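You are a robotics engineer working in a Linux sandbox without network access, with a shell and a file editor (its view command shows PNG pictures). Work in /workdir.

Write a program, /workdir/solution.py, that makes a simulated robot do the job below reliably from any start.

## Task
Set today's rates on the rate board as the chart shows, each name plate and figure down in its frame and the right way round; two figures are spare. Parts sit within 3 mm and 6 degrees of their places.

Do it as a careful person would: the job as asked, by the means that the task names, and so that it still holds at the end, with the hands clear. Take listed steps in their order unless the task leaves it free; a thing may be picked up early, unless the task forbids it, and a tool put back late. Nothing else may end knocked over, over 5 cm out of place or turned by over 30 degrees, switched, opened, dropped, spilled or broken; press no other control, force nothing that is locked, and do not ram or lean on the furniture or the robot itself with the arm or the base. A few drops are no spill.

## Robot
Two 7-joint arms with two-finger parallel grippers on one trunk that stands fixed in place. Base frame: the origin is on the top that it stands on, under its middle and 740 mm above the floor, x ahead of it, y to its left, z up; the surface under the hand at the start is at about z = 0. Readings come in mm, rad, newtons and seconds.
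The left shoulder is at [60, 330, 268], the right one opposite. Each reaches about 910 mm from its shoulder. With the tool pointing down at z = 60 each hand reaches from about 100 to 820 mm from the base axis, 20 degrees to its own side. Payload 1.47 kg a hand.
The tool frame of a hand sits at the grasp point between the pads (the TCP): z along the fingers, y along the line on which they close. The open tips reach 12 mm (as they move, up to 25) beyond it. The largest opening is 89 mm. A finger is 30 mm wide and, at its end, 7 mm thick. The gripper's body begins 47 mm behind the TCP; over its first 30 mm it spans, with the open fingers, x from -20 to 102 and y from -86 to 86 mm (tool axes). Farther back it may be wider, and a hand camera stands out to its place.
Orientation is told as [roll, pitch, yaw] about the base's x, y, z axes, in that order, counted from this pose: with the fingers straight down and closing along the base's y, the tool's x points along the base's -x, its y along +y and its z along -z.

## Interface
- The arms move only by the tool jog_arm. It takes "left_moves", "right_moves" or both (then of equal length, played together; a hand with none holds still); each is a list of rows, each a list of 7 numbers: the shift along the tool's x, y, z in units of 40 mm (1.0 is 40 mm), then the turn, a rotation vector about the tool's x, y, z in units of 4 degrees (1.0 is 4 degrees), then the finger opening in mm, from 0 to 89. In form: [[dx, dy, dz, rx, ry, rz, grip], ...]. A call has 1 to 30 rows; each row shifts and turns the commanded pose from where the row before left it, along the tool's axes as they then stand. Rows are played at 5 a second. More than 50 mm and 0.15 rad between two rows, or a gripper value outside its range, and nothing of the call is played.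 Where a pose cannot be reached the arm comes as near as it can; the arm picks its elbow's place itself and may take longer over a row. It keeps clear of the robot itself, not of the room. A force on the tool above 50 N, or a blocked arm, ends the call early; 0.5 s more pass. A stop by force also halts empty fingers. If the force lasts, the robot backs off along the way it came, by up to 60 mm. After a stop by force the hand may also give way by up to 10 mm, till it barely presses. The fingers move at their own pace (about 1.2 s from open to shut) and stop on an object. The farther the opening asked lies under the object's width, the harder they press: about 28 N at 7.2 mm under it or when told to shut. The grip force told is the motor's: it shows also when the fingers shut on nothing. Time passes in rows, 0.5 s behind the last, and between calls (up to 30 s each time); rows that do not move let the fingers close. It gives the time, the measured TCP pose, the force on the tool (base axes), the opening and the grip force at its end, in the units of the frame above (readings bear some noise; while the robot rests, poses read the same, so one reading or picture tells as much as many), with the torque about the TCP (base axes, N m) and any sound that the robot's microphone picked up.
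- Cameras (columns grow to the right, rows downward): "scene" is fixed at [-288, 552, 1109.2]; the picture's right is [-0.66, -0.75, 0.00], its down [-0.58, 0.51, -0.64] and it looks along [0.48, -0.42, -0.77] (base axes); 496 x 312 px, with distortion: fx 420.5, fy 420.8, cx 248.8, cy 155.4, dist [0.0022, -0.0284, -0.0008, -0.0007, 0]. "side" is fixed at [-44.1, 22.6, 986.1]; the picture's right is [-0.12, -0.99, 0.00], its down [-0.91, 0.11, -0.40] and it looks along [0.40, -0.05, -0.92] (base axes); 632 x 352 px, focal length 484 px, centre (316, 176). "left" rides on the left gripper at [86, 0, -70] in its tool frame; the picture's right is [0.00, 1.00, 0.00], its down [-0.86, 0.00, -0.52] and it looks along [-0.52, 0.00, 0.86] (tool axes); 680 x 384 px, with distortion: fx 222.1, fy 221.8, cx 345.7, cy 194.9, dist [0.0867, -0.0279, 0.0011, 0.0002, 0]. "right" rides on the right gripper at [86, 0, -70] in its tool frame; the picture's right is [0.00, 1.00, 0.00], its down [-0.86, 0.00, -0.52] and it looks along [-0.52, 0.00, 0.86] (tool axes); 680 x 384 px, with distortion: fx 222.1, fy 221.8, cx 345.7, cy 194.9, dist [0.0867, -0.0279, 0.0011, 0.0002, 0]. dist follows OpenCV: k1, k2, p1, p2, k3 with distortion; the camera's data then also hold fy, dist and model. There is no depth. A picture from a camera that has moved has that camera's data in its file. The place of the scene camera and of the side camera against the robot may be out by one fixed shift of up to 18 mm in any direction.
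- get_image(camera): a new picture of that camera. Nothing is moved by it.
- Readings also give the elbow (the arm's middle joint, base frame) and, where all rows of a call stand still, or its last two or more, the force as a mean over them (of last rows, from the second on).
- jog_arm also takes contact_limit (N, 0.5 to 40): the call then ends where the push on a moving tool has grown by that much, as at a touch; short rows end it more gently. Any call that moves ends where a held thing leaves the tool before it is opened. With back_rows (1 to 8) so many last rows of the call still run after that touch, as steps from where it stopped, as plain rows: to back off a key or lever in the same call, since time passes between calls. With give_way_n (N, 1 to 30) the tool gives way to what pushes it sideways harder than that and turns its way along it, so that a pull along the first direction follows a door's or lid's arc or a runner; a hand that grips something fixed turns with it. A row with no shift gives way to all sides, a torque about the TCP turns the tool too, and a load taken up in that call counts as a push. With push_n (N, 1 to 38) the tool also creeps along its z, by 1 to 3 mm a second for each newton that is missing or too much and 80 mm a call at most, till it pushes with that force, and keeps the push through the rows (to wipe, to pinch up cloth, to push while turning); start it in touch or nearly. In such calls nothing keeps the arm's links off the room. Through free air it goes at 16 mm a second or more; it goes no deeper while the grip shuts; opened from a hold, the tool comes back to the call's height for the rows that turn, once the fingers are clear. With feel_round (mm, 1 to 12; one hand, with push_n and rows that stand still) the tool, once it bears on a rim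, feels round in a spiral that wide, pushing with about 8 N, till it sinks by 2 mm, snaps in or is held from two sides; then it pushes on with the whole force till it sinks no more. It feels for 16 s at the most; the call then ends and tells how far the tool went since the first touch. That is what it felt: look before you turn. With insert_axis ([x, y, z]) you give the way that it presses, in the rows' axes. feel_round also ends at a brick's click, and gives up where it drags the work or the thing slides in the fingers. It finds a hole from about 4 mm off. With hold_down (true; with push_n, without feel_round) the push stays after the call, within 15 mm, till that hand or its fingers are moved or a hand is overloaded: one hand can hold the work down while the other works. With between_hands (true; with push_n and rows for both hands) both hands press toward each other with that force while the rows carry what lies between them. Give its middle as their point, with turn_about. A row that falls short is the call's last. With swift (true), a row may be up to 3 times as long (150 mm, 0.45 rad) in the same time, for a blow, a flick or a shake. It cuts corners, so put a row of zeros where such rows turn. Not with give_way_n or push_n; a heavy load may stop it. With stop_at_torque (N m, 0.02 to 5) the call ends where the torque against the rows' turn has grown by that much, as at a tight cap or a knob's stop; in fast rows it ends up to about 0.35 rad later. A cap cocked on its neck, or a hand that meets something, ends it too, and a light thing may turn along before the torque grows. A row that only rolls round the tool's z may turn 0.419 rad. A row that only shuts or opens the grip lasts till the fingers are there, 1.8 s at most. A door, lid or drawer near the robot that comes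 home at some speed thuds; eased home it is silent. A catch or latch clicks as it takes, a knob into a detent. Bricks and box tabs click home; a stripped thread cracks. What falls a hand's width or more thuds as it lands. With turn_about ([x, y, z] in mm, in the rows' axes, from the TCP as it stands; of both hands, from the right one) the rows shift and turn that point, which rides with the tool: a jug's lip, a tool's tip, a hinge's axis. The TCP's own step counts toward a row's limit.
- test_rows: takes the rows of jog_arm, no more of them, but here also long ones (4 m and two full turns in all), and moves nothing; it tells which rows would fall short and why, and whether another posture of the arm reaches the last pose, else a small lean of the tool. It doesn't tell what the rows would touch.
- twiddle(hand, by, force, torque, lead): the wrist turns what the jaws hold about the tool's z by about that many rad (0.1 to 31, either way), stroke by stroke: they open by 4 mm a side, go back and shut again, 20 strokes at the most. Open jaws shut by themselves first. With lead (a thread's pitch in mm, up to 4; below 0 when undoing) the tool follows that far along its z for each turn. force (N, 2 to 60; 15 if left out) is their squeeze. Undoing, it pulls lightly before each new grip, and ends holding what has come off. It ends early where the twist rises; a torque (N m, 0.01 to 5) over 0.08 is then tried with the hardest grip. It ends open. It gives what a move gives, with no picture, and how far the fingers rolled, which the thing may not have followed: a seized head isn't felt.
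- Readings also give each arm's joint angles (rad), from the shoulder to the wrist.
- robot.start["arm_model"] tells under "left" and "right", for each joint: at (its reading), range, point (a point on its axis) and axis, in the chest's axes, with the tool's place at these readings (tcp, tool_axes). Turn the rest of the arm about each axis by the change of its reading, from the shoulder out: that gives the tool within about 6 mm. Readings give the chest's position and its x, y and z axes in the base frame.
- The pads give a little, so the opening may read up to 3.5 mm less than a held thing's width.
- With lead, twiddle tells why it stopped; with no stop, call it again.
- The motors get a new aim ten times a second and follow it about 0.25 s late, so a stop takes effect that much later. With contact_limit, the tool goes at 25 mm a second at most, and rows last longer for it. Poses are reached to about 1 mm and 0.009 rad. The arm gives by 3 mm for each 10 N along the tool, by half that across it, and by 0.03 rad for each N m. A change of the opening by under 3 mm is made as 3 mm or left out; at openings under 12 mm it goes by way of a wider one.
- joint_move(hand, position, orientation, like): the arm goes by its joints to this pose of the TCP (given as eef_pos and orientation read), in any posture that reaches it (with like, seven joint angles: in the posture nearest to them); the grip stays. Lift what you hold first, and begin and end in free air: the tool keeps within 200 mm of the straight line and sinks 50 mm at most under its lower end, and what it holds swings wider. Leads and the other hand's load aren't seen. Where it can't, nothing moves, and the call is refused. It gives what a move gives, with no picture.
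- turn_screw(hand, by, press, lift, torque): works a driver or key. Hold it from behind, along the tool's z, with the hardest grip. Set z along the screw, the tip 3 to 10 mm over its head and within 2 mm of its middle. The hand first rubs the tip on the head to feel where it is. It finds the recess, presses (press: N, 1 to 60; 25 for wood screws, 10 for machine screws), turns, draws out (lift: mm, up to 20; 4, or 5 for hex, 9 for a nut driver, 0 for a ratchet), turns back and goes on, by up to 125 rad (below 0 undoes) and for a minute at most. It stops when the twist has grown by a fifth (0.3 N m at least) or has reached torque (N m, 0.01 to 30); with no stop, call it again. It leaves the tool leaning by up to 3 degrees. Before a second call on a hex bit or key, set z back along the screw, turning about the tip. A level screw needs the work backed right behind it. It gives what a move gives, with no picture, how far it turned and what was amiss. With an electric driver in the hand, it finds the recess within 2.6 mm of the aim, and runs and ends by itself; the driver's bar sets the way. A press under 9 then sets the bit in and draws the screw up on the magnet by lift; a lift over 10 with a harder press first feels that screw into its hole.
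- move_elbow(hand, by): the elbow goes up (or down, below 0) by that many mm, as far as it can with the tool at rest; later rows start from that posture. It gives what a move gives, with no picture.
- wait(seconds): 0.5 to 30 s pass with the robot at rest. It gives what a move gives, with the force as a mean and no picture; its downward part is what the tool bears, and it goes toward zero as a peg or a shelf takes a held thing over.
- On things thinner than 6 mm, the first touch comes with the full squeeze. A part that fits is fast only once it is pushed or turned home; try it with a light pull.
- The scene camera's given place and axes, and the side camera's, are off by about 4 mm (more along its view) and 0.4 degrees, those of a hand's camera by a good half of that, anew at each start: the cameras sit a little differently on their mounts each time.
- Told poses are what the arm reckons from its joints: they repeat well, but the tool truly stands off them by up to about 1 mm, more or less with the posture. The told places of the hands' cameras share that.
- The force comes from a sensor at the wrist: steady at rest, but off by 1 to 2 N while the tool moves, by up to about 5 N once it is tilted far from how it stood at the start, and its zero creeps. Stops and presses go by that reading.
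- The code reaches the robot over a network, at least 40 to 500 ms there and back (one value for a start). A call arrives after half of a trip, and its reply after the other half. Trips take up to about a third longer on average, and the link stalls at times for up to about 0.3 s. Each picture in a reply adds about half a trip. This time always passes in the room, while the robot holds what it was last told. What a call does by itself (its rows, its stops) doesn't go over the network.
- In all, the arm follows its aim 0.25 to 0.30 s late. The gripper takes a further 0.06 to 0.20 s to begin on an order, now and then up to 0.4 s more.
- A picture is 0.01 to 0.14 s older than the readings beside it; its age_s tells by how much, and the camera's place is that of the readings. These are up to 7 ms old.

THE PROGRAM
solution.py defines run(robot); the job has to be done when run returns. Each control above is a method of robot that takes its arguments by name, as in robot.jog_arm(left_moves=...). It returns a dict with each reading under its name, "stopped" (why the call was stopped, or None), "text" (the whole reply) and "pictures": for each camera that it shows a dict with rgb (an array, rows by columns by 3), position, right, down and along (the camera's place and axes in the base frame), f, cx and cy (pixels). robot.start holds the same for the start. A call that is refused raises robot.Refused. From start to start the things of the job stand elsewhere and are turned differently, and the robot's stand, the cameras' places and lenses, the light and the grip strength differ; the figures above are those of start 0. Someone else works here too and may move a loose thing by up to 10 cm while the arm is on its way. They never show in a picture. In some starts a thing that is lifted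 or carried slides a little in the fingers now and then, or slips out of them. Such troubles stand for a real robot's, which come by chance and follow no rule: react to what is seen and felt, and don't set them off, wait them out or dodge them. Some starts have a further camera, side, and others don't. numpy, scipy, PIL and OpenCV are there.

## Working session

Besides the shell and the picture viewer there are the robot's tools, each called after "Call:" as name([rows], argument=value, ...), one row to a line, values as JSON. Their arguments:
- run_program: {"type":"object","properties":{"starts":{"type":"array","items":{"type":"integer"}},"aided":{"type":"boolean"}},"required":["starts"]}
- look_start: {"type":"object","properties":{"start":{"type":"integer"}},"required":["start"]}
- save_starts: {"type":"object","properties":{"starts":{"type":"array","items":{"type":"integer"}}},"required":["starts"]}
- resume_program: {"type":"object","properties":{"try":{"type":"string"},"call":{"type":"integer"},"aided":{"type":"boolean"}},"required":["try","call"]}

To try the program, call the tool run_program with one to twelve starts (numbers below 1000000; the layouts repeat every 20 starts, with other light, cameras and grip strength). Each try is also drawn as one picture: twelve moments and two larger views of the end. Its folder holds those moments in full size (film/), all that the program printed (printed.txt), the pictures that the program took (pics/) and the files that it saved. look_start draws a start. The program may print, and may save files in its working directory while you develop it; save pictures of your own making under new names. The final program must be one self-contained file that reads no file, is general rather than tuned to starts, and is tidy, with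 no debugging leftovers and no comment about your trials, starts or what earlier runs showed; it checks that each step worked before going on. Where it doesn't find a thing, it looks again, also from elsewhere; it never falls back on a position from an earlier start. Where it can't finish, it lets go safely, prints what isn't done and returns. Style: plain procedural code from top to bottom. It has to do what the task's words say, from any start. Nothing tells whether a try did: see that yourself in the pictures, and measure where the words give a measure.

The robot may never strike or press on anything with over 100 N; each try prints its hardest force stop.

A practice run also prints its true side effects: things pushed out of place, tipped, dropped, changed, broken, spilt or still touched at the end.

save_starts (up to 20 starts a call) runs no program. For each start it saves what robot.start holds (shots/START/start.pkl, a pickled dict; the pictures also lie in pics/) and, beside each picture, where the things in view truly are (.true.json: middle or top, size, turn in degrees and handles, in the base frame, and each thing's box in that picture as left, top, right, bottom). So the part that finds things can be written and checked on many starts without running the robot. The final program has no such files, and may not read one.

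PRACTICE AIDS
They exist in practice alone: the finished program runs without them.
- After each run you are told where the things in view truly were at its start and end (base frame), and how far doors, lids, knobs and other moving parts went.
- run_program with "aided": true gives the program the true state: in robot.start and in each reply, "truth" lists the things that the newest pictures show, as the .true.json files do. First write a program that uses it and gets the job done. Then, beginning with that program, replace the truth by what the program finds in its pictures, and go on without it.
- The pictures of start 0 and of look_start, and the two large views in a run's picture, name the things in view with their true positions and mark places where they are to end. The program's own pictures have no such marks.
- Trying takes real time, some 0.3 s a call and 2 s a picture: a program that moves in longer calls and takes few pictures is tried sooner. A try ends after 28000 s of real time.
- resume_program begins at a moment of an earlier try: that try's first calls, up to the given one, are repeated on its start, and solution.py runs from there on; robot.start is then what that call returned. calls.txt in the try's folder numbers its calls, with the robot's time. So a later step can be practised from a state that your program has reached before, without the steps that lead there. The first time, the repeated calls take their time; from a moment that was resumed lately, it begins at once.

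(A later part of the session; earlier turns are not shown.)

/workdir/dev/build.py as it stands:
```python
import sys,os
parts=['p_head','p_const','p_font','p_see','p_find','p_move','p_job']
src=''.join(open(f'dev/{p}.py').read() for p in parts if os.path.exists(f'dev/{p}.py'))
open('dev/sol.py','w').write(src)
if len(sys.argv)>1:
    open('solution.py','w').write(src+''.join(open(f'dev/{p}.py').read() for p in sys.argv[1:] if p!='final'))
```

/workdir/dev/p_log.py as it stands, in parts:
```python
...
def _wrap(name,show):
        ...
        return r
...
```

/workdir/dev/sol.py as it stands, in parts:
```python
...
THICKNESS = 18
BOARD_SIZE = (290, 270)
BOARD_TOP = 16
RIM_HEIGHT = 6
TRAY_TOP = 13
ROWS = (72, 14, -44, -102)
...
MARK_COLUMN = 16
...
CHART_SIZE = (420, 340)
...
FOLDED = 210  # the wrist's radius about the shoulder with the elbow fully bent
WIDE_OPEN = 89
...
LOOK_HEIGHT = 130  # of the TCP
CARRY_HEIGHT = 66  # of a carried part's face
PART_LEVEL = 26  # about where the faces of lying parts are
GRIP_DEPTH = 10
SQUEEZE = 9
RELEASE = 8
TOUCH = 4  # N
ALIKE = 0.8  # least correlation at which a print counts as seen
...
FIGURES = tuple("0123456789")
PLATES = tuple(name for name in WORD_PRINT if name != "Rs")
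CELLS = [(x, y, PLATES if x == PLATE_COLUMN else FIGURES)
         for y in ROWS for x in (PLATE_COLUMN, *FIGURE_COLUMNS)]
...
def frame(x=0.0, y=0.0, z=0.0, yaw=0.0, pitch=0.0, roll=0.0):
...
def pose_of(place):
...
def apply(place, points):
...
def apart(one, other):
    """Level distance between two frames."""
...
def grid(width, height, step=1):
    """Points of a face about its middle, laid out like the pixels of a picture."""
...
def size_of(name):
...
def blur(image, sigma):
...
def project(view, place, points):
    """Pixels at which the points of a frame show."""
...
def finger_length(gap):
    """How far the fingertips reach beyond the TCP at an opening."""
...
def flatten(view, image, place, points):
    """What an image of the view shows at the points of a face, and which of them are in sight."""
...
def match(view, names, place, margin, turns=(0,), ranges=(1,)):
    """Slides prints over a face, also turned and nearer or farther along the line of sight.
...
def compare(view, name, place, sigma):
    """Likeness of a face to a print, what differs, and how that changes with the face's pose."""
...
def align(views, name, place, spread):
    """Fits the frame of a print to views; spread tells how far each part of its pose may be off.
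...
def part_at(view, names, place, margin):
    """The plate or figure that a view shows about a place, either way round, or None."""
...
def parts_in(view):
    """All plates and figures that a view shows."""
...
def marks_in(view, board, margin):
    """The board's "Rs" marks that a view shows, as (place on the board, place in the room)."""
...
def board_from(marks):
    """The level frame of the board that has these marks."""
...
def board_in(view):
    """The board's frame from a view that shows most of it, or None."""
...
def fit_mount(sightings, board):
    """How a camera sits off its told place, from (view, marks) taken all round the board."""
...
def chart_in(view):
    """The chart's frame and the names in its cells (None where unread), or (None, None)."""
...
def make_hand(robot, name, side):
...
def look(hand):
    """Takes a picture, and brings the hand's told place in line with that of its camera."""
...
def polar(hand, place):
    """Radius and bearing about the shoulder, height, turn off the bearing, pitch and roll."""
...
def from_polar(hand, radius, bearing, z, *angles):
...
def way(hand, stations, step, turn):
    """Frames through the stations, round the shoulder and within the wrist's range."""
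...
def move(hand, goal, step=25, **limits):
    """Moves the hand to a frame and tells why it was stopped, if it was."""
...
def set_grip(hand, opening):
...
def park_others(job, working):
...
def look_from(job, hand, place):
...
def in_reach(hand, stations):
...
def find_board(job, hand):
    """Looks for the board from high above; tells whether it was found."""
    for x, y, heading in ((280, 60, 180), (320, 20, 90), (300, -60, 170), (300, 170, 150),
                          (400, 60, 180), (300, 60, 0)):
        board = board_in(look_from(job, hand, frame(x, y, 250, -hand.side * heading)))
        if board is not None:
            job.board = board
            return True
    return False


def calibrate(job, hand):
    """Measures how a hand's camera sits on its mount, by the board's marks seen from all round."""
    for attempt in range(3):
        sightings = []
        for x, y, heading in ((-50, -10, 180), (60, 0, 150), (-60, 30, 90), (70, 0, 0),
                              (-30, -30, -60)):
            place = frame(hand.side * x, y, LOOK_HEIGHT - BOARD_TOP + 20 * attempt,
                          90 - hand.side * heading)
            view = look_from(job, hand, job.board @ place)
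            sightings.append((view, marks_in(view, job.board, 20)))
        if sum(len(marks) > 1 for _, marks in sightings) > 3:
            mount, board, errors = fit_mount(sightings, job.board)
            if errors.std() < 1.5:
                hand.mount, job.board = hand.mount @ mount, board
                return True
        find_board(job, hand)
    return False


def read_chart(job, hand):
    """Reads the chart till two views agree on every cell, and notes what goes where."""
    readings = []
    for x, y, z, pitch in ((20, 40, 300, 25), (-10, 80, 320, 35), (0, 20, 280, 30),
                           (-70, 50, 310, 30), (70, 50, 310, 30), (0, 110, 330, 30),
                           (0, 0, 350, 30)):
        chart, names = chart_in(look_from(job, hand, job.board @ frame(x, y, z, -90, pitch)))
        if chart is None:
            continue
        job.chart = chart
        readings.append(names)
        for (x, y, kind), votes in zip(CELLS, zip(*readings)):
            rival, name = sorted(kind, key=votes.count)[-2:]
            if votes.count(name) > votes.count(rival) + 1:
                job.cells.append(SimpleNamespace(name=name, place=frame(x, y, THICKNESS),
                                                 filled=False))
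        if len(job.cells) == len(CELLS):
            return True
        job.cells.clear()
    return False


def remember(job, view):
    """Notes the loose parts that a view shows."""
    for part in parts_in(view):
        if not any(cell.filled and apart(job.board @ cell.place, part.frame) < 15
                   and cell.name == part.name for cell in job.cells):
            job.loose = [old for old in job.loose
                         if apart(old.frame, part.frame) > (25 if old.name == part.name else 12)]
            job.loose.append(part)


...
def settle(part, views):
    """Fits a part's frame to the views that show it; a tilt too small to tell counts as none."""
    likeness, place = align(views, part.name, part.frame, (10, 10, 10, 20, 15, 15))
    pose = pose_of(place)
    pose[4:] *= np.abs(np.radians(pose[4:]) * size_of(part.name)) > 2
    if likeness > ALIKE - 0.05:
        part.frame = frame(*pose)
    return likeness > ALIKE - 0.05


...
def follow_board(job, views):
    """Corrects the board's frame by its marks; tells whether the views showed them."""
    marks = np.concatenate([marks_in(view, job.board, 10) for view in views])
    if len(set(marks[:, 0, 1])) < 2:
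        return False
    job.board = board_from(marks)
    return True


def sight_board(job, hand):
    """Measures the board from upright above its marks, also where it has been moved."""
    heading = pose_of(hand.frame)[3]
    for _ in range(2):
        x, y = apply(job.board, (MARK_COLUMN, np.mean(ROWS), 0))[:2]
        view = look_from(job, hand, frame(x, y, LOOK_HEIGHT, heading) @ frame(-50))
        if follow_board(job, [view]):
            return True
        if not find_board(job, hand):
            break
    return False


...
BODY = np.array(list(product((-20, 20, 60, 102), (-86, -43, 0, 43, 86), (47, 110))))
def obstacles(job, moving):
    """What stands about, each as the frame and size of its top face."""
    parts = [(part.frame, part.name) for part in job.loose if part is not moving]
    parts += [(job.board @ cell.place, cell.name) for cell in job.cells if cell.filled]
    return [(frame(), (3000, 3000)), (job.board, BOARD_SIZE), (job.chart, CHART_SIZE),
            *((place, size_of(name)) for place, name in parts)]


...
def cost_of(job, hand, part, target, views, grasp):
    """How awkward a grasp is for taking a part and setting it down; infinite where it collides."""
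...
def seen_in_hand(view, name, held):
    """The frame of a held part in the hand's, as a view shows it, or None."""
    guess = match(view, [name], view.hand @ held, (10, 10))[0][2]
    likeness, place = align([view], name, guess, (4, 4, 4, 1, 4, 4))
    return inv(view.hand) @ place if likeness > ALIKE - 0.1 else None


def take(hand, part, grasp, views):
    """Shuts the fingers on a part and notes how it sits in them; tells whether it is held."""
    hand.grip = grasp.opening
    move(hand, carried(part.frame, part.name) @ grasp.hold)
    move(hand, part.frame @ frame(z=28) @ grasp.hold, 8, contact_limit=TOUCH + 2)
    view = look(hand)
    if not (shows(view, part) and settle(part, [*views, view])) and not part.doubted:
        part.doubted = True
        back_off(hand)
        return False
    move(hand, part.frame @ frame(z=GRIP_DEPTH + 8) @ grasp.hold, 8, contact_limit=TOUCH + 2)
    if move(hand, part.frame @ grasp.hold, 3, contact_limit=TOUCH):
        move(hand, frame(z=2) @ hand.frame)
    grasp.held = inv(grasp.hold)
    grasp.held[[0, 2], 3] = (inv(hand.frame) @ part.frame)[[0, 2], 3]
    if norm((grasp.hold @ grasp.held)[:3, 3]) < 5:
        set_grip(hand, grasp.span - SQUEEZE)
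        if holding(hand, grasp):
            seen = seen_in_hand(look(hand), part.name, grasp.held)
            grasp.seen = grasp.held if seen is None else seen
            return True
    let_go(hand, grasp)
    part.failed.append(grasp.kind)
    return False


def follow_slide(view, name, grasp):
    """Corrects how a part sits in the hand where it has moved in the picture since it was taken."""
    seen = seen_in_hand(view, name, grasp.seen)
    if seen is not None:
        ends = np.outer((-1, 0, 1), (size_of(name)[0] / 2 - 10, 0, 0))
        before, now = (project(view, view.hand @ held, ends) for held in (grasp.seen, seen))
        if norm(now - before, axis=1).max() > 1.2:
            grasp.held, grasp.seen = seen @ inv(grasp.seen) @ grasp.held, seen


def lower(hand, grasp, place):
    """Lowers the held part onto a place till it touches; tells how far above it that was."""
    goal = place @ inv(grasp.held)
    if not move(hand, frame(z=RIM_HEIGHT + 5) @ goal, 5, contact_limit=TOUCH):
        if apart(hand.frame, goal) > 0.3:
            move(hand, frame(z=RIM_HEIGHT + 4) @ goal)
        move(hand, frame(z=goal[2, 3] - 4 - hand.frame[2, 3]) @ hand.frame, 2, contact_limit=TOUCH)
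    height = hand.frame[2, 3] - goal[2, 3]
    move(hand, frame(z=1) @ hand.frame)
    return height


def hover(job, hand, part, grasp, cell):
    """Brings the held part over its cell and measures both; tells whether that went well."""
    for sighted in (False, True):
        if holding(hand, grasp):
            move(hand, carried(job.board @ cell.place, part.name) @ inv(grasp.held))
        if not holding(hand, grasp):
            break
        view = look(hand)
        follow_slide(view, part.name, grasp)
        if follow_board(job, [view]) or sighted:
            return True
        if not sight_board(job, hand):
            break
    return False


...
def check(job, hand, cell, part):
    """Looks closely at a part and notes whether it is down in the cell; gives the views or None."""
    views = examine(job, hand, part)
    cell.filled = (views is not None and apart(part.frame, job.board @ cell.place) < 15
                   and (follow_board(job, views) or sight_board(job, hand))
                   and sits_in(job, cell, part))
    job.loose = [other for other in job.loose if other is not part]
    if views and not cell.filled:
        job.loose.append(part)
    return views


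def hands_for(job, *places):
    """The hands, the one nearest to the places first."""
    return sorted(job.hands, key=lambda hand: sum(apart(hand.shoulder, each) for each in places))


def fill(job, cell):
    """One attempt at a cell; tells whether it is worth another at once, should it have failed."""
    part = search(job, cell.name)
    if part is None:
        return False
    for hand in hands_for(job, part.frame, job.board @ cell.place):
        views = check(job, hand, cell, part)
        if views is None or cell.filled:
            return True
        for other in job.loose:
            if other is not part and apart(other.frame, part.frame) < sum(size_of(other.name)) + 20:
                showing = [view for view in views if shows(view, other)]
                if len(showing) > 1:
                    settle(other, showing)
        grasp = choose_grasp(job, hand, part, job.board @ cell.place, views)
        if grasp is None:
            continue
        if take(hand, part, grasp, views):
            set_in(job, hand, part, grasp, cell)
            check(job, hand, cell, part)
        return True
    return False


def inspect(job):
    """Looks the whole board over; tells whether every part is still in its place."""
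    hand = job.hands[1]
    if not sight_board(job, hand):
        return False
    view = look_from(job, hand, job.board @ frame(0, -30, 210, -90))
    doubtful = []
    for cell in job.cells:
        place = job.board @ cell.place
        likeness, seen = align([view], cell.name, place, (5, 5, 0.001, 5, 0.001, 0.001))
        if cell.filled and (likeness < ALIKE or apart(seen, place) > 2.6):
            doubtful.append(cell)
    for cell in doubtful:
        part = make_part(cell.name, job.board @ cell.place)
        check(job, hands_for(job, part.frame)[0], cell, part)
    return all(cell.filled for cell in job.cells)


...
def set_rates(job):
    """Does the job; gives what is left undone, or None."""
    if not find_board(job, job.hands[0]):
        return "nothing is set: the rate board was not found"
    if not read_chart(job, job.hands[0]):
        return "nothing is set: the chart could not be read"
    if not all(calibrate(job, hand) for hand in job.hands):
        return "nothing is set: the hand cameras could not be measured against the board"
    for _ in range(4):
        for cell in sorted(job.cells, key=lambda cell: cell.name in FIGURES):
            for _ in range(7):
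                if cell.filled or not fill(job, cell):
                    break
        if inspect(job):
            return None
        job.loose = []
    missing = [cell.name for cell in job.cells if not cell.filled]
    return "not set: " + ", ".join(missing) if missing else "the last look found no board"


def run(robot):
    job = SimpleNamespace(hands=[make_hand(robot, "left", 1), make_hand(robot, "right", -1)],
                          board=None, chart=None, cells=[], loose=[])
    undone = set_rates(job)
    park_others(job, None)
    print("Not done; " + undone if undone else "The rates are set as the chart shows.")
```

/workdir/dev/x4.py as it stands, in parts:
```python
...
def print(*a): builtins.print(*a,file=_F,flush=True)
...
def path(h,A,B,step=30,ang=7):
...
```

View /workdir/dev/m.png

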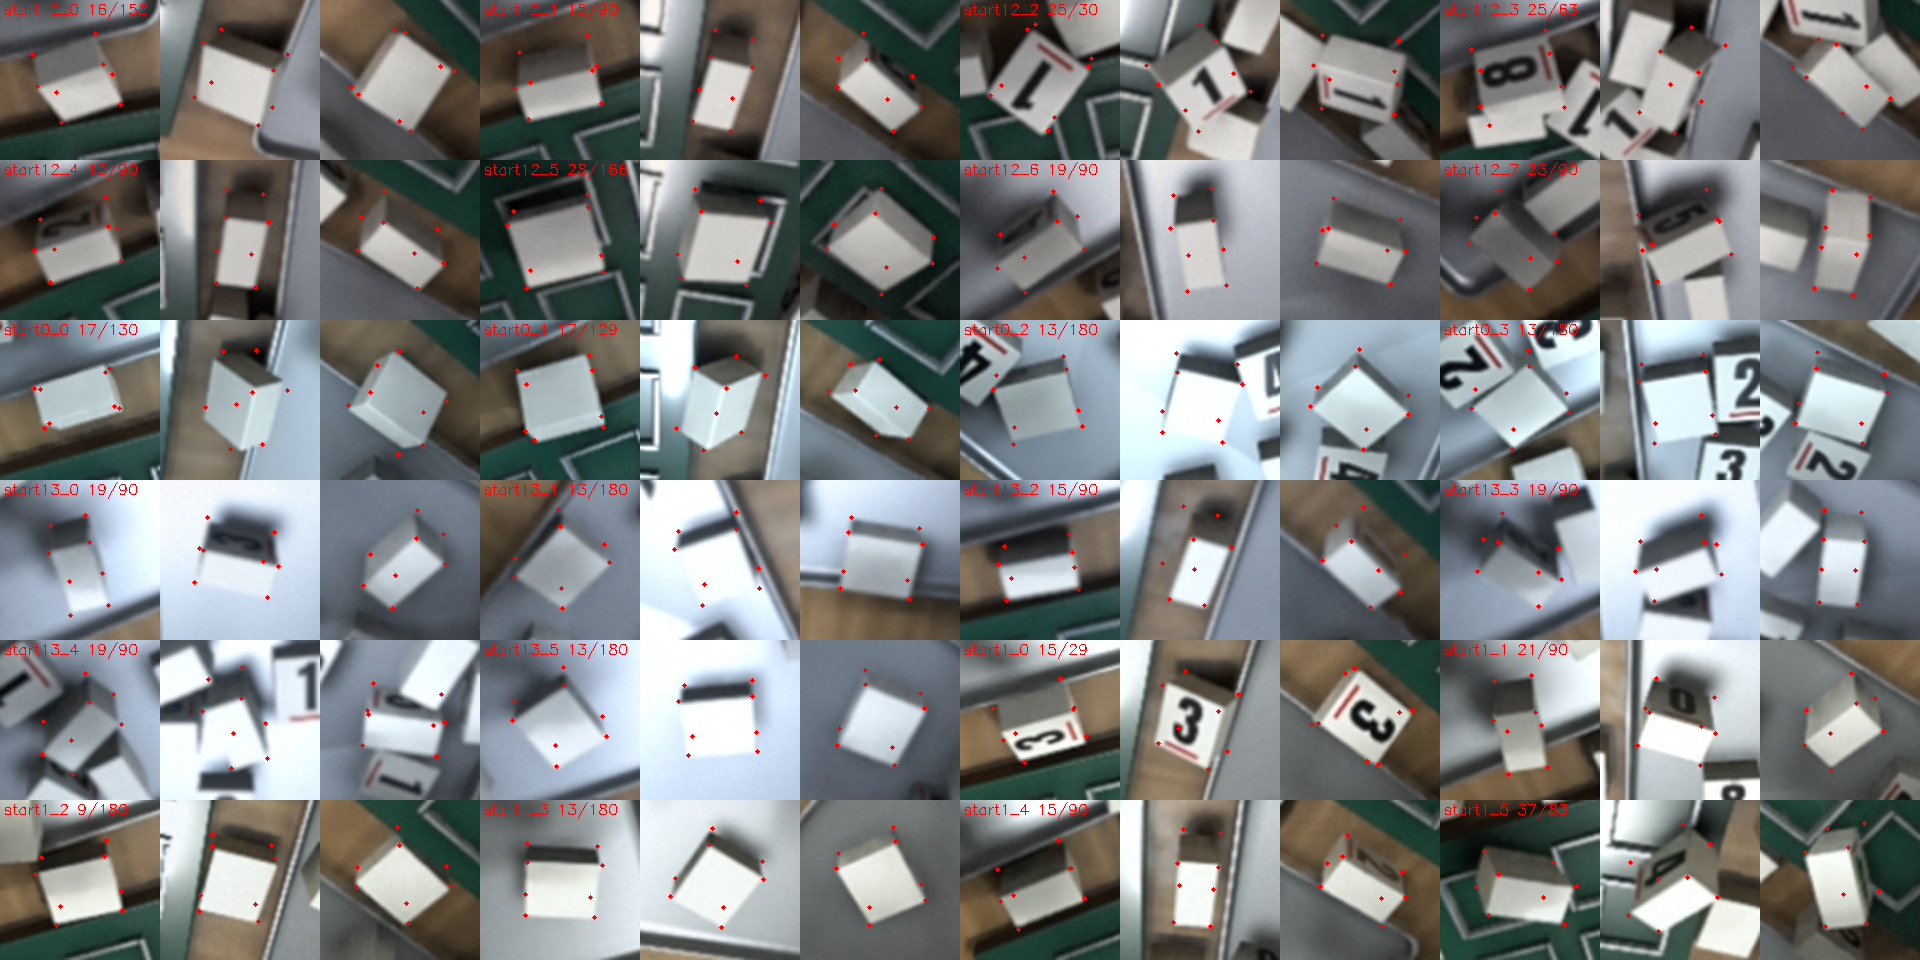

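```bash
cd /workdir && cp dev/p_job.py dev/p_job_v2.bak && cat > dev/p_body.py <<'E'
# ---------------------------------------------------------------- finding a part that has tumbled

def edges_in(views, corner, shape):
    """For each voxel of 2 mm, a matrix that tells how well an edge of any direction shows there."""
    points = corner + 2 * np.indices(shape).reshape(3, shape[0], -1).transpose(1, 2, 0)
    total, count = 0, 1
    for view in views:
        shade, seen = flatten(view, np.log(blur(view.rgb, 0.7) + 20), frame(), points)
        slopes = np.stack(np.gradient(shade.reshape(*shape, 3), axis=(0, 1, 2)), -1)
        contrast = gaussian_filter((slopes ** 2).sum((3, 4)), 2.5) + 0.001
        slopes *= (seen.reshape(shape) / np.sqrt(contrast))[..., None, None]
        total, count = total + slopes.swapaxes(3, 4) @ slopes, count + seen.reshape(shape)
    total /= count[..., None, None]
    return np.einsum("...ii,jk", total, np.eye(3, dtype=np.float32)) - 3 * total


def outline_scores(edges, corner, half, middles, turns):
    """How well the outline of a block shows, for each of many poses; upper edges count most."""
    scores, weights = [], []
    for axis, one, other in product(range(3), (-1, 1), (-1, 1)):
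        own = np.roll([(along, one, other) for along in np.linspace(-0.8, 0.8, 5)], axis, 1)
        points = middles[:, None] + own * half @ turns.swapaxes(1, 2)
        voxels = np.clip(np.int32((points - corner) / 2 + 0.5), 0, np.subtract(edges.shape[:3], 1))
        mean = edges[tuple(voxels.T)].mean(0)
        strength = np.einsum("ni,nij,nj->n", turns[..., axis], mean, turns[..., axis])
        scores.append(np.sqrt(np.maximum(strength, 0)))
        weights.append(np.clip(turns[:, 2] @ own.mean(0) + 0.6, 0, 1))
    return np.average(scores, 0, weights)


def block_in(views, name, around, things):
    """The frame of the middle of a block of a part's size that lies clear of the things, or None.

    Many poses at random are scored by their outline; the best are bettered in ever finer steps.
    """
    random, count, half = np.random.default_rng(0), 150000, np.r_[size_of(name), THICKNESS] / 2
    width = int(ROLLING + half[0] + 10)
    corner = np.r_[around[:2, 3] - width, 0]
    sharp = edges_in(views, corner, (width, width, 36))
    angles = np.c_[random.uniform(0, 180, count), random.normal(0, 5, (count, 2))]
    tipped = 2 if name in PLATES else random.integers(1, 3, count)
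    angles[np.arange(count), tipped] = random.choice([*range(0, 180, 10), *[0, 90] * 6], count)
    turns = Rotation.from_euler("ZYX", angles, degrees=True).as_matrix()
    middles = np.c_[around[:2, 3] + random.uniform(-ROLLING, ROLLING, (count, 2)),
                    random.uniform(9, 50, count)]
    core = np.array([*product((-1, 0, 1), repeat=3)]) * (half - 4)
    for sigma, keep, step in ((1.3, 10000, 2), (1, 1500, 1.4), (0.5, 200, 0.7), (0, 50, 0.35)):
        edges = gaussian_filter(sharp, (sigma, sigma, sigma, 0, 0))
        scores = outline_scores(edges, corner, half, middles, turns)
        best = np.argsort(-scores)[:keep]
        middles, turns, scores = middles[best], turns[best], scores[best]
        for _ in range(int(600 / np.sqrt(keep))):
            shift, spin = random.normal(0, step, (2, len(best), 3))
            spin = Rotation.from_rotvec(spin / (sum(half) - half)).as_matrix()
            trial = middles + shift, turns @ spin
            trial_scores = outline_scores(edges, corner, half, *trial)
            better = trial_scores > scores
            for kept, tried in zip((middles, turns, scores), (*trial, trial_scores)):
                kept[better] = tried[better]
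        free = clearance(middles[:, None] + core @ turns.swapaxes(1, 2), things) > 0
        if not free.any():
            return None
        middles, turns, scores = middles[free], turns[free], scores[free]
    block = frame(*middles[scores.argmax()])
    block[:3, :3] = turns[scores.argmax()]
    return block if scores.max() > OUTLINED else None


def printed_face(views, name, block):
    """The frame of a block's printed face: the one that shows a print, or else the hidden one."""
    faces = [block @ frame(yaw=yaw, roll=roll) @ frame(z=THICKNESS / 2)
             for yaw, roll in product((0, 180), repeat=2)]
    scores = []
    for face in faces:
        guesses = [match(view, kind_of(name), face, (4, 4))[0] for view in views]
        likeness = max(compare(view, *guess[1:], 1.5)[0] for view, guess in zip(views, guesses))
        scores.append(likeness - 0.3 * face[2, 2])
    return faces[np.argmax(scores)]


E
cat > dev/p_job.py <<'E'
# ---------------------------------------------------------------- looking round

def find_board(job, hand):
    """Looks for the board from high above; tells whether it was found."""
    for x, y, heading in ((280, 60, 180), (320, 20, 90), (300, -60, 170), (300, 170, 150),
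                          (400, 60, 180), (300, 60, 0)):
        board = board_in(look_from(job, hand, frame(x, y, 250, -hand.side * heading)))
        if board is not None:
            job.board = board
            return True
    return False


def follow_board(job, views):
    """Corrects the board's frame by its marks; tells whether the views showed them."""
    marks = np.concatenate([marks_in(view, job.board, 10) for view in views])
    if len(set(marks[:, 0, 1])) < 2:
        return False
    job.board = board_from(marks)
    return True


def sight_board(job, hand):
    """Measures the board from upright above its marks, also where it has been moved."""
    heading = pose_of(hand.frame)[3]
    for _ in range(2):
        x, y = apply(job.board, (MARK_COLUMN, np.mean(ROWS), 0))[:2]
        view = look_from(job, hand, frame(x, y, LOOK_HEIGHT, heading) @ frame(-50))
        if follow_board(job, [view]):
            break
        if not find_board(job, hand):
            return False
    return True


def calibrate(job, hand):
    """Measures how a hand's camera sits on its mount, by the board's marks seen from all round."""
    for attempt in range(3):
        sightings = []
        for x, y, heading in ((-50, -10, 180), (60, 0, 150), (-60, 30, 90), (70, 0, 0),
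                              (-30, -30, -60)):
            place = frame(hand.side * x, y, LOOK_HEIGHT - BOARD_TOP + 20 * attempt,
                          90 - hand.side * heading)
            view = look_from(job, hand, job.board @ place)
            sightings.append((view, marks_in(view, job.board, 20)))
        if sum(len(marks) > 1 for _, marks in sightings) > 3:
            mount, board, errors = fit_mount(sightings, job.board)
            if errors.std() < 1.5:
                hand.mount, job.board = hand.mount @ mount, board
                return True
        find_board(job, hand)
    return False


def read_chart(job, hand):
    """Reads the chart till two views agree on every cell, and notes what goes where."""
    readings = []
    for x, y, z, pitch in ((20, 40, 300, 25), (-10, 80, 320, 35), (0, 20, 280, 30),
                           (-70, 50, 310, 30), (70, 50, 310, 30), (0, 110, 330, 30),
                           (0, 0, 350, 30)):
        chart, names = chart_in(look_from(job, hand, job.board @ frame(x, y, z, -90, pitch)))
        if chart is None:
            continue
        job.chart = chart
        readings.append(names)
        for (x, y, kind), votes in zip(CELLS, zip(*readings)):
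            rival, name = sorted(kind, key=votes.count)[-2:]
            if votes.count(name) > votes.count(rival) + 1:
                job.cells.append(SimpleNamespace(name=name, place=frame(x, y, THICKNESS),
                                                 filled=False))
        if len(job.cells) == len(CELLS):
            return True
        job.cells.clear()
    return False


def obstacles(job, moving):
    """What stands about, each as the frame and size of its top face."""
    things = [(frame(), (3000, 3000)), (job.board, BOARD_SIZE), (job.chart, CHART_SIZE)]
    things += [(job.board @ cell.place, size_of(cell.name)) for cell in job.cells if cell.filled]
    return things + [top_of(part) for part in job.loose if part is not moving]


def named(job, name):
    return [part for part in job.loose if part.name == name]


def forget(job, part):
    job.loose = [other for other in job.loose if other is not part]


def remember(job, view):
    """Notes the loose parts that a view shows."""
    for part in parts_in(view):
        if not any(cell.filled and apart(job.board @ cell.place, part.frame) < 15
                   and cell.name == part.name for cell in job.cells):
            job.loose = [old for old in job.loose
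                         if apart(old.frame, part.frame) > (25 if old.name == part.name else 12)]
            job.loose.append(part)


def settle(part, views):
    """Fits a part's frame to the views that show it; a tilt too small to tell counts as none."""
    likeness, place = align(views, part.name, part.frame, (10, 10, 10, 20, 15, 15))
    pose = pose_of(place)
    pose[4:] *= np.abs(np.radians(pose[4:]) * size_of(part.name)) > 2
    if likeness > ALIKE - 0.05:
        part.frame = frame(*pose)
    return likeness > ALIKE - 0.05


def shows(view, part):
    """Whether a view shows the part face up about where it is thought to be; follows it there."""
    found = faces_up(part) and part_at(view, kind_of(part.name), part.frame, (11, 11))
    if not found or found.name != part.name:
        return False
    part.frame = found.frame
    return True


def examine(job, hand, part):
    """Measures a part from two sides, or from all round if it has tumbled, and gives the views.

    Gives None where the part is gone or lies face up elsewhere, and notes what lies about there.
    """
    radius, bearing = polar(hand, part.frame)[:2]
    present = polar(hand, hand.frame)[3] if apart(hand.frame, part.frame) < 60 else -hand.side * 55
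    views, showing = [], []
    forget(job, part)
    for turn in sorted(range(-150, 151, 60), key=lambda turn: abs(turn - present)):
        place = from_polar(hand, np.clip(radius, 240, 700), bearing, LOOK_HEIGHT, turn)
        if clearance(apply(place, BODY), obstacles(job, part)) > 10:
            views.append(look_from(job, hand, place))
            if shows(views[-1], part):
                showing.append(views[-1])
                if len(showing) > 1 and settle(part, showing[-2:]):
                    job.loose.append(part)
                    return showing[-2:]
    twins = len(named(job, part.name))
    for view in views[::2]:
        remember(job, view)
    if len(named(job, part.name)) > twins or len(views) < 3:
        return None
    block = block_in(views, part.name, part.frame, obstacles(job, part))
    if block is None:
        return None
    part.frame = printed_face(views, part.name, block)
    job.loose.append(part)
    return None if faces_up(part) else views


def hands_for(job, *places):
    """The hands, the one nearest to the places first."""
    return sorted(job.hands, key=lambda hand: sum(apart(hand.shoulder, each) for each in places))


def search(job, cell):
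    """Gives a loose part for a cell, or None; looks beside the board for it, then everywhere."""
    hand = job.hands[cell.name in FIGURES]
    for pair in (((280, 90), (280, -90)), ((150, 90), (290, 0))):
        if not named(job, cell.name):
            for y, heading in pair:
                place = frame(300, job.board[1, 3] + hand.side * y, 200, -hand.side * heading)
                remember(job, look_from(job, hand, place))
    for x, y in product((-180, 0, -360, 180, 360), (-90, 90)):
        if not named(job, cell.name):
            spot = job.board @ frame(hand.side * x, y, PART_LEVEL - BOARD_TOP)
            examine(job, hands_for(job, spot)[0], make_part(cell.name, spot))
    return min(named(job, cell.name), key=lambda part: apart(part.frame, job.board), default=None)


# ---------------------------------------------------------------- choosing a grasp

def fingertips(span, opening):
    """Points of the room that the fingertips take up as they shut, in the hand's frame."""
    across = np.linspace(span / 2 + 2, opening / 2 + 8, 4)
    heights = np.subtract((0, 9), finger_length(span))
    return np.array([*product(range(-16, 17, 4), np.r_[across, -across], heights)])


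def steel_about(part, views):
    """Points about a part at which the views show the grey of a tray."""
    points = grid(*[size_of(part.name)[0] + 120] * 2, 2) + np.r_[part.frame[:2, 3], TRAY_TOP - 2]
    votes = 0
    for view in views:
        uncovered = view.clear.copy()
        outline = cv2.convexHull(project(view, part.frame, 1.1 * corners_of(part.name)))
        cv2.fillConvexPoly(uncovered, np.int32(outline.round()), 0)
        colour, seen = flatten(view, view.rgb, frame(), points)
        grey = np.ptp(colour, axis=-1) < 0.25 * colour.max(-1)
        votes += np.where(grey, 1, -1) * seen * flatten(view, uncovered, frame(), points)[0]
    return points[votes > 0]


def steel_under(steel, points):
    """The area of tray, in cm2, that lies under the points or within 3 mm of that."""
    return 0.04 * np.sum(cdist(steel[:, :2], points[:, :2]).min(1, initial=np.inf) < 3)


def lowest(place, name):
    return apply(place, corners_of(name))[:, 2].min()


def carried(place, name):
    """Where a part is when it is lifted straight up from a frame, clear of the rest."""
    return frame(z=max(CARRY_HEIGHT - lowest(place, name), 25) + 20 * norm(place[2, :2])) @ place


def way_up(part, grasp):
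    """The hand's stations as it lifts a part: upward past any rim, then along the fingers."""
    place = frame(z=TRAY_TOP) @ part.frame @ grasp.hold
    rest = (carried(part.frame, part.name) - part.frame)[2, 3] - TRAY_TOP
    return [place, place @ frame(z=rest / place[2, 2])]


def bare_spots(job, part):
    """The nearest bits of level ground known that leave room to turn a part over."""
    top, things = top_of(part)[0], obstacles(job, part)
    spots = [spot for spot, name in job.vacated if name in PLATES or part.name in FIGURES]
    if top[2, 2] > 0.98 and lowest(part.frame, part.name) < TRAY_TOP / 2:
        spots.append(frame(*top[:2, 3], lowest(part.frame, part.name) + 1, pose_of(top)[3]))
    needed = grid(*np.add(size_of(part.name), 24), 6).reshape(-1, 3) + (0, 0, 5)
    spots = [spot for spot in spots if clearance(apply(spot, needed), things) > 0]
    return sorted(spots, key=lambda spot: apart(spot, top))[:5]


def tipped_places(part, grasp, spots, things):
    """Frames in which to let a tumbled part go: tipped, to fall onto its next side, or level."""
    places = []
    headings = range(0, 360, 180 if part.name in PLATES else 90)
    for spot, heading, angle in product(spots, headings, (75, 50, 0)):
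        tipping = frame(roll=angle) if part.name in PLATES else frame(pitch=-angle)
        place = spot @ frame(yaw=heading) @ tipping @ inv(grasp.top)
        place[:2, 3] += spot[:2, 3] - apply(place, corners_of(part.name)).mean(0)[:2]
        place[2, 3] += spot[2, 3] - lowest(place, part.name)
        raised = [frame(z=height) @ place for height in (0, 8, 16, 24, 32)]
        places += [each for each in raised
                   if clearance(apply(each @ grasp.hold, BODY), things) > 3][:1]
    return places


def grasps_for(part):
    """Ways to hold a part from above; hold is the hand's frame in the part's."""
    top, size = top_of(part)
    sides = range(0, 360, 180 if part.name in PLATES else 90)
    shifts = (0, 20, -20, 40, -40) if part.name in PLATES else (0, 8, -8)
    variants = product(shifts, (14, 6)) if faces_up(part) else [(0, 14)]
    grasps = []
    for (shift, slack), side, pitch in product(variants, sides, (0, 15, 25)):
        span, own = size[0 if side % 180 else 1], inv(part.frame) @ top @ frame(yaw=side)
        tips = own @ frame(shift - pitch / 5, 0, pitch / 8 - GRIP_DEPTH, 0, pitch)
        grasps.append(SimpleNamespace(kind=np.array([side, shift, pitch, slack]), top=own,
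                                      hold=tips @ frame(z=finger_length(span)), span=span,
                                      opening=span + slack, held=None, seen=None))
    return grasps


def tightness(hand, place, tips, things):
    """A cost for how little room the hand and the arm have at a frame; infinite for none."""
    room = clearance(apply(place, tips), things)
    if room < -1 or abs(polar(hand, place)[3]) > 168 or clearance(apply(place, BODY), things) < 3:
        return np.inf
    folding = max(0, FOLDED - apart(hand.shoulder, place @ frame(z=WRIST)))
    return 3 * max(0, 2 - room) + 0.3 * folding + 20 * abs(place[2, 1])


def choose_grasp(job, hand, part, cell, steel):
    """The best grasp within reach and where it is to bring the part, or (None, None)."""
    things, spots, options = obstacles(job, part), bare_spots(job, part), []
    mark = job.board @ frame(MARK_COLUMN, cell.place[1, 3])
    for grasp in grasps_for(part):
        place, tips = part.frame @ grasp.hold, fingertips(grasp.span, grasp.opening)
        taking = tightness(hand, place, tips, things) + abs(grasp.kind) @ (0, 0.15, 0.3, -0.2)
        taking += 4 * sum(np.sum(grasp.kind == kind) for kind in part.failed)
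        if taking == np.inf:
            continue
        if lowest(part.frame, part.name) < 2:
            tips = apply(place, tips)
            taking += 15 * np.sqrt(steel_under(steel, tips[tips[:, 2] < TRAY_TOP + 2]))
        for target in ([job.board @ cell.place] if faces_up(part)
                       else tipped_places(part, grasp, spots, things)):
            place, tips = target @ grasp.hold, fingertips(grasp.span, grasp.span + RELEASE)
            to_mark = (inv(place) @ mark)[:2, 3]
            setting = (tightness(hand, place, tips, things) - to_mark[0] / norm(to_mark)
                       + 0.5 * lowest(target, part.name) + 0.03 * apart(target, part.frame)
                       - 100 * min(target[2, 2], 0.8))
            options.append((taking + setting, grasp, target))
    for cost, grasp, target in sorted(options, key=lambda option: option[0])[:60]:
        low, high = way_up(part, grasp)
        stations = [hand.frame, high, part.frame @ grasp.hold, low, high,
                    carried(target, part.name) @ grasp.hold, target @ grasp.hold]
        if cost < np.inf and in_reach(hand, stations):
            return grasp, target
    return None, None


# ---------------------------------------------------------------- moving a part

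def holding(hand, grasp):
    return abs(hand.gap - grasp.span) < 5


def back_off(hand):
    if hand.frame[2, 3] < LOOK_HEIGHT - 40:
        move(hand, hand.frame @ frame(z=30))
    rise(hand)
    set_grip(hand, WIDE_OPEN)


def let_go(hand, grasp):
    set_grip(hand, max(grasp.span + RELEASE, hand.gap))
    back_off(hand)


def way_out(job, part, steel):
    """The level shift that brings a hemmed-in part into the most room, or None."""
    top, size = top_of(part)
    things = [(place @ frame(z=40), size) for place, size in obstacles(job, part)
              if place[2, 3] > lowest(part.frame, part.name) + 5]
    body, margin = (apply(top, grid(*np.add(size, more), 4).reshape(-1, 3)) for more in (2, 26))
    options = []
    for heading, length in product(range(0, 360, 20), (16, 32)):
        shift = apply(frame(yaw=heading), (length, 0, 0))
        rooms = clearance(body + np.linspace(0, shift, 5)[:, None], things)
        if rooms.min() > min(rooms[0], 2) - 0.5:
            tray = steel_under(steel, margin + shift)
            reach = min(apart(hand.shoulder, frame(*shift) @ top) for hand in job.hands)
            gain = min(rooms[-1], 18) + 0.15 * min(reach, 200) - 0.05 * length
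            options.append((gain + tray * (-2 if lowest(part.frame, part.name) < 2 else 1), shift))
    return max(options, key=lambda option: option[0], default=(0, None))[1]


def slide_clear(job, hand, part, steel):
    """Slides a part into more room with the shut fingertips on its top; tells whether it did."""
    shift, top = way_out(job, part, steel), top_of(part)[0]
    if shift is None:
        return False
    radius, bearing, z = polar(hand, top)[:3]
    pitch = 25 if radius < FOLDED + 30 else 0
    for turn in (0, -60, 60, -120, 120):
        place = (from_polar(hand, radius, bearing, z, turn, pitch)
                 @ frame(-pitch / 2, 0, finger_length(0)))
        above, end = frame(z=25) @ place, frame(*shift) @ place
        body = np.r_[apply(place, BODY), apply(end, BODY)]
        if clearance(body, obstacles(job, part)) > 3 \
                and in_reach(hand, [hand.frame, above, place, end]):
            set_grip(hand, 0)
            move(hand, above)
            touched = move(hand, frame(z=-6) @ place, 3, contact_limit=TOUCH - 1)
            if touched:
                move(hand, frame(*shift) @ hand.frame, 5, push_n=TOUCH)
                part.frame, part.failed = frame(*shift) @ part.frame, []
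            return bool(touched)
    return False


def seen_in_hand(view, name, held):
    """The frame of a held part in the hand's, as a view shows it, or None."""
    guess = match(view, [name], view.hand @ held, (10, 10))[0][2]
    likeness, place = align([view], name, guess, (4, 4, 4, 1, 4, 4))
    return inv(view.hand) @ place if likeness > ALIKE - 0.1 else None


def take(hand, part, grasp, views):
    """Shuts the fingers on a part and notes how it sits in them; tells whether it is held."""
    hand.grip = grasp.opening
    move(hand, way_up(part, grasp)[1])
    move(hand, part.frame @ grasp.hold @ frame(z=28), 8, contact_limit=TOUCH + 2)
    if faces_up(part):
        view = look(hand)
        if not (shows(view, part) and settle(part, [*views, view])) and not part.doubted:
            part.doubted = True
            return False
    part.doubted = False
    move(hand, part.frame @ grasp.hold @ frame(z=GRIP_DEPTH + 9), 8, contact_limit=TOUCH + 2)
    if move(hand, part.frame @ grasp.hold, 3, contact_limit=TOUCH):
        move(hand, hand.frame @ frame(z=2))
    grasp.held = inv(grasp.hold)
    grasp.held[[0, 2], 3] = (inv(hand.frame) @ part.frame)[[0, 2], 3]
    if norm((grasp.hold @ grasp.held)[:3, 3]) < 5:
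        set_grip(hand, grasp.span - SQUEEZE)
        if holding(hand, grasp):
            seen = seen_in_hand(look(hand), part.name, grasp.held)
            grasp.seen = grasp.held if seen is None else seen
            return True
        set_grip(hand, grasp.opening)
    part.failed.append(grasp.kind)
    return False


def follow_slide(view, name, grasp):
    """Corrects how a part sits in the hand where it has moved in the picture since it was taken."""
    seen = seen_in_hand(view, name, grasp.seen)
    if seen is not None:
        ends = np.outer((-1, 0, 1), (size_of(name)[0] / 2 - 10, 0, 0))
        before, now = (project(view, view.hand @ held, ends) for held in (grasp.seen, seen))
        if norm(now - before, axis=1).max() > 1.2:
            grasp.held, grasp.seen = seen @ inv(grasp.seen) @ grasp.held, seen


def carry(hand, part, grasp, place):
    """Brings the held part over a place; tells whether it is still held."""
    if holding(hand, grasp):
        move(hand, carried(place, part.name) @ inv(grasp.held), 20)
    return holding(hand, grasp)


def lower(hand, grasp, place):
    """Lowers the held part onto a place till it touches; tells how far above it that was."""
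    goal = place @ inv(grasp.held)
    if not move(hand, frame(z=RIM_HEIGHT + 5) @ goal, 5, contact_limit=TOUCH):
        if apart(hand.frame, goal) > 0.3:
            move(hand, frame(z=RIM_HEIGHT + 4) @ goal)
        if holding(hand, grasp):
            beyond = frame(z=goal[2, 3] - 4 - hand.frame[2, 3]) @ hand.frame
            move(hand, beyond, 2, contact_limit=TOUCH)
    height = hand.frame[2, 3] - goal[2, 3]
    move(hand, frame(z=1) @ hand.frame)
    return height


def hover(job, hand, part, grasp, cell):
    """Brings the held part over its cell and measures both; tells whether that went well."""
    for sighted in (False, True):
        if not carry(hand, part, grasp, job.board @ cell.place):
            break
        view = look(hand)
        follow_slide(view, part.name, grasp)
        if follow_board(job, [view]) or sighted:
            return True
        if not sight_board(job, hand):
            break
    return False


def set_in(job, hand, part, grasp, cell):
    """Lowers the held part into its cell; tells whether it got at least as far as the rim."""
    for nudge in (0, -1.5, 1.5):
        if not hover(job, hand, part, grasp, cell):
            return False
        height = lower(hand, grasp, frame(*nudge * hand.frame[:2, 0]) @ job.board @ cell.place)
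        if height < RIM_HEIGHT - 2.5:
            break
    return height < RIM_HEIGHT + 4


def bring(job, hand, part, grasp, cell, target):
    """Takes the held part to its cell, or else back; one that has tumbled, to the target."""
    ground = lowest(part.frame, part.name)
    if part.frame[2, 2] > 0.995 and ground < TRAY_TOP / 2:
        job.vacated.append((frame(*part.frame[:2, 3], ground, pose_of(part.frame)[3]), part.name))
    move(hand, way_up(part, grasp), 15)
    if not faces_up(part):
        if carry(hand, part, grasp, target):
            lower(hand, grasp, target)
    elif not set_in(job, hand, part, grasp, cell):
        move(hand, frame(z=25) @ hand.frame)
        if carry(hand, part, grasp, part.frame):
            lower(hand, grasp, part.frame)
    x, y, z, yaw = pose_of(hand.frame @ grasp.held)[:4]
    part.frame = frame(x, y, min(z, BOARD_TOP + THICKNESS), yaw)
    let_go(hand, grasp)


# ---------------------------------------------------------------- the job

def sits_in(job, cell, part):
    x, y, z, yaw, pitch, roll = pose_of(inv(job.board @ cell.place) @ part.frame)
    return np.hypot(x, y) < 2.6 and abs(z) < 1.7 and max(abs(yaw), abs(pitch), abs(roll)) < 5


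def check(job, hand, cell, part):
    """Looks closely at a part and notes whether it is down in the cell; gives the views or None."""
    cell.filled = False
    views = examine(job, hand, part)
    if views and apart(part.frame, job.board @ cell.place) < 15 \
            and (follow_board(job, views) or sight_board(job, hand)) and sits_in(job, cell, part):
        cell.filled = True
        forget(job, part)
    return views


def measure_neighbours(job, part, views):
    for other in job.loose:
        if other is not part and apart(other.frame, part.frame) < sum(size_of(other.name)) + 20:
            showing = [view for view in views if shows(view, other)]
            if len(showing) > 1:
                settle(other, showing)


def fill(job, cell):
    """One attempt at a cell; tells whether it is worth another at once, should it have failed."""
    part = search(job, cell)
    inside = apply(job.board @ cell.place, grid(*size_of(cell.name), 4).reshape(-1, 3) - (0, 0, 8))
    if part is None or clearance(inside, obstacles(job, part)) < 0:
        return False
    for hand in hands_for(job, part.frame, job.board @ cell.place):
        views = check(job, hand, cell, part)
        if views is None or cell.filled:
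            return True
        measure_neighbours(job, part, views)
        steel = steel_about(part, views)
        set_grip(hand, HALF_OPEN)  # the hand reaches nearer to the robot than wide open
        grasp, target = choose_grasp(job, hand, part, cell, steel)
        slid = (grasp is None or len(part.failed) > 1) and slide_clear(job, hand, part, steel)
        if grasp and not slid and take(hand, part, grasp, views):
            bring(job, hand, part, grasp, cell, target)
            check(job, hand, cell, part)
            return True
        back_off(hand)
        if grasp or slid:
            return True
    return False


def inspect(job):
    """Looks the whole board over; tells whether every part is still in its place."""
    hand = job.hands[1]
    if not sight_board(job, hand):
        return False
    view = look_from(job, hand, job.board @ frame(0, -30, 210, -90))
    follow_board(job, [view])
    doubtful = []
    for cell in job.cells:
        place = job.board @ cell.place
        likeness, seen = align([view], cell.name, place, (5, 5, 0.001, 5, 0.001, 0.001))
        if cell.filled and (likeness < ALIKE or apart(seen, place) > 2.6):
            doubtful.append(cell)
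    for cell in doubtful:
        part = make_part(cell.name, job.board @ cell.place)
        check(job, hands_for(job, part.frame)[0], cell, part)
    return all(cell.filled for cell in job.cells)


def set_rates(job):
    """Does the job; gives what is left undone, or None."""
    if not find_board(job, job.hands[0]):
        return "nothing is set: the rate board was not found"
    if not read_chart(job, job.hands[0]):
        return "nothing is set: the chart could not be read"
    if not all(calibrate(job, hand) for hand in job.hands):
        return "nothing is set: the hand cameras could not be measured against the board"
    for _ in range(4):
        for cell in sorted(job.cells, key=lambda cell: cell.name in FIGURES):
            for _ in range(10):
                if cell.filled or not fill(job, cell):
                    break
        if inspect(job):
            return None
        job.loose = [part for part in job.loose if not faces_up(part)]
    missing = [cell.name for cell in job.cells if not cell.filled]
    return "not set: " + ", ".join(missing) if missing else "the last look found no board"


def run(robot):
    job = SimpleNamespace(hands=[make_hand(robot, "left", 1), make_hand(robot, "right", -1)],
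                          board=None, chart=None, cells=[], loose=[], vacated=[])
    undone = set_rates(job)
    park_others(job, None)
    print("Not done; " + undone if undone else "The rates are set as the chart shows.")
E
cat > dev/ed.py <<'E'
import re
class F:
    def __init__(s,n): s.p=f'dev/{n}.py'; s.s=open(s.p).read()
    def sub(s,old,new,cnt=1):
        assert old in s.s,old
        s.s=s.s.replace(old,new,cnt); open(s.p,'w').write(s.s); return s
    def func(s,name,new):
        m=re.search(r'^def %s\(.*?(?=^def |^# -----|^[A-Z]+ =|\Z)'%name,s.s,re.S|re.M); assert m,name
        s.s=s.s[:m.start()]+(new.strip('\n')+'\n\n\n' if new else '')+s.s[m.end():]; open(s.p,'w').write(s.s); return s
E
python3 - <<'E'
import sys; sys.path.insert(0,'dev')
from ed import F
F('build').sub("'p_find',","'p_find','p_body',")
F('p_head').sub('from scipy.optimize','from scipy.ndimage import gaussian_filter\nfrom scipy.optimize').sub('from scipy.spatial.transform','from scipy.spatial.distance import cdist\nfrom scipy.spatial.transform')
F('p_const').sub("CARRY_HEIGHT = 66  # of a carried part's face","CARRY_HEIGHT = 48  # of a carried part's lowest corner").sub('SQUEEZE = 9','SQUEEZE = 12').sub('WIDE_OPEN = 89\n','WIDE_OPEN = 89\nHALF_OPEN = 48\n').sub('WRIST =','''BODY = np.array([*product((-20, 20, 60, 102), (-75, -38, 0, 38, 75), (47, 77)),
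                 *product((-50, 0, 50, 102), (-60, 0, 60), (110, 170, 230, 290))])
WRIST =''').sub('counts as seen\n','counts as seen\nOUTLINED = 0.9  # least score at which a bare outline does\nROLLING = 100  # how far from where it was lost a tumbled part is looked for\n')
F('p_see').func('kind_of','''
def kind_of(name):
    return PLATES if name in PLATES else FIGURES


def corners_of(name):
    width, height = np.divide(size_of(name), 2)
    return np.array([*product((-width, width), (-height, height), (0, -THICKNESS))])


def make_part(name, place):
    return SimpleNamespace(name=name, frame=place, doubted=False, failed=[])


def faces_up(part):
    return part.frame[2, 2] >= np.abs(part.frame[2, :2]).max()


def top_of(part):
    """The frame and size of that face of a part which is uppermost."""
    turns = [frame(roll=roll) for roll in range(0, 360, 90)] + [frame(pitch=90), frame(pitch=-90)]
    turn = max(turns, key=lambda turn: (part.frame @ turn)[2, 2])
    *size, depth = np.abs(np.r_[size_of(part.name), THICKNESS] @ turn[:3, :3]).round()
    return part.frame @ frame(z=-THICKNESS / 2) @ turn @ frame(z=depth / 2), size


def clearance(points, things):
    """The least distance from a set of points to the things, below 0 for one inside or under."""
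    distances = []
    for top, (width, height) in things:
        x, y, z = np.moveaxis(apply(inv(top), points), -1, 0)
        distances.append(np.max([abs(x) - width / 2, abs(y) - height / 2, z], 0).min(-1))
    return np.min(distances, 0)
''').sub('''def make_part(name, place, likeness=1.0):
    return SimpleNamespace(name=name, frame=place, likeness=likeness, doubted=False, failed=[])


''','').sub('''    likeness, place, name = fits[0]
    return make_part(name, place, likeness)''','''    _, place, name = fits[0]
    return make_part(name, place)''')
F('p_move').sub('''    """Moves the hand to a frame and tells why it was stopped, if it was."""
    frames = way(hand, [hand.frame, goal], step, 7)''','''    """Moves the hand to a frame, or through several, and tells why it was stopped, if it was."""
    frames = way(hand, [hand.frame, *np.reshape(goal, (-1, 4, 4))], step, 7)''').func('rise','''
def rise(hand):
    """Goes up into free air, away from the shoulder if it is near, and stands upright there."""
    for _ in range(3):
        radius, bearing, z, turn, *lean = polar(hand, hand.frame)
        if z < LOOK_HEIGHT - 10:
            above = (max(radius, FOLDED + 10), bearing, LOOK_HEIGHT, turn)
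            move(hand, [from_polar(hand, *above, *lean), from_polar(hand, *above)])
''')
F('p_log').sub("(r and (r.kind.tolist(),round(float(cost_of(*a,r)),1)),)","(r[0] and r[0].kind.tolist(),_f(r[1]),'hand',r[0] and _f(r[1]@r[0].hold))").sub("_wrap('inspect'","_wrap('slide_clear',lambda r,j,h,p,s:(r,_f(p.frame)))\n_wrap('block_in',lambda r,v,n,a,t:(n,'v%d..'%v[0].i,_f(r)))\n_wrap('inspect'")
E
python3 dev/build.py p_log; python3 -m pyflakes dev/sol.py 2>&1 | head; awk 'length>100{print FILENAME": "FNR}' dev/p_*.py | grep -v -E 'p_log|p_font'; wc -l dev/sol.py
```

```text
python3.13: No module named pyflakes
1350 dev/sol.py
```

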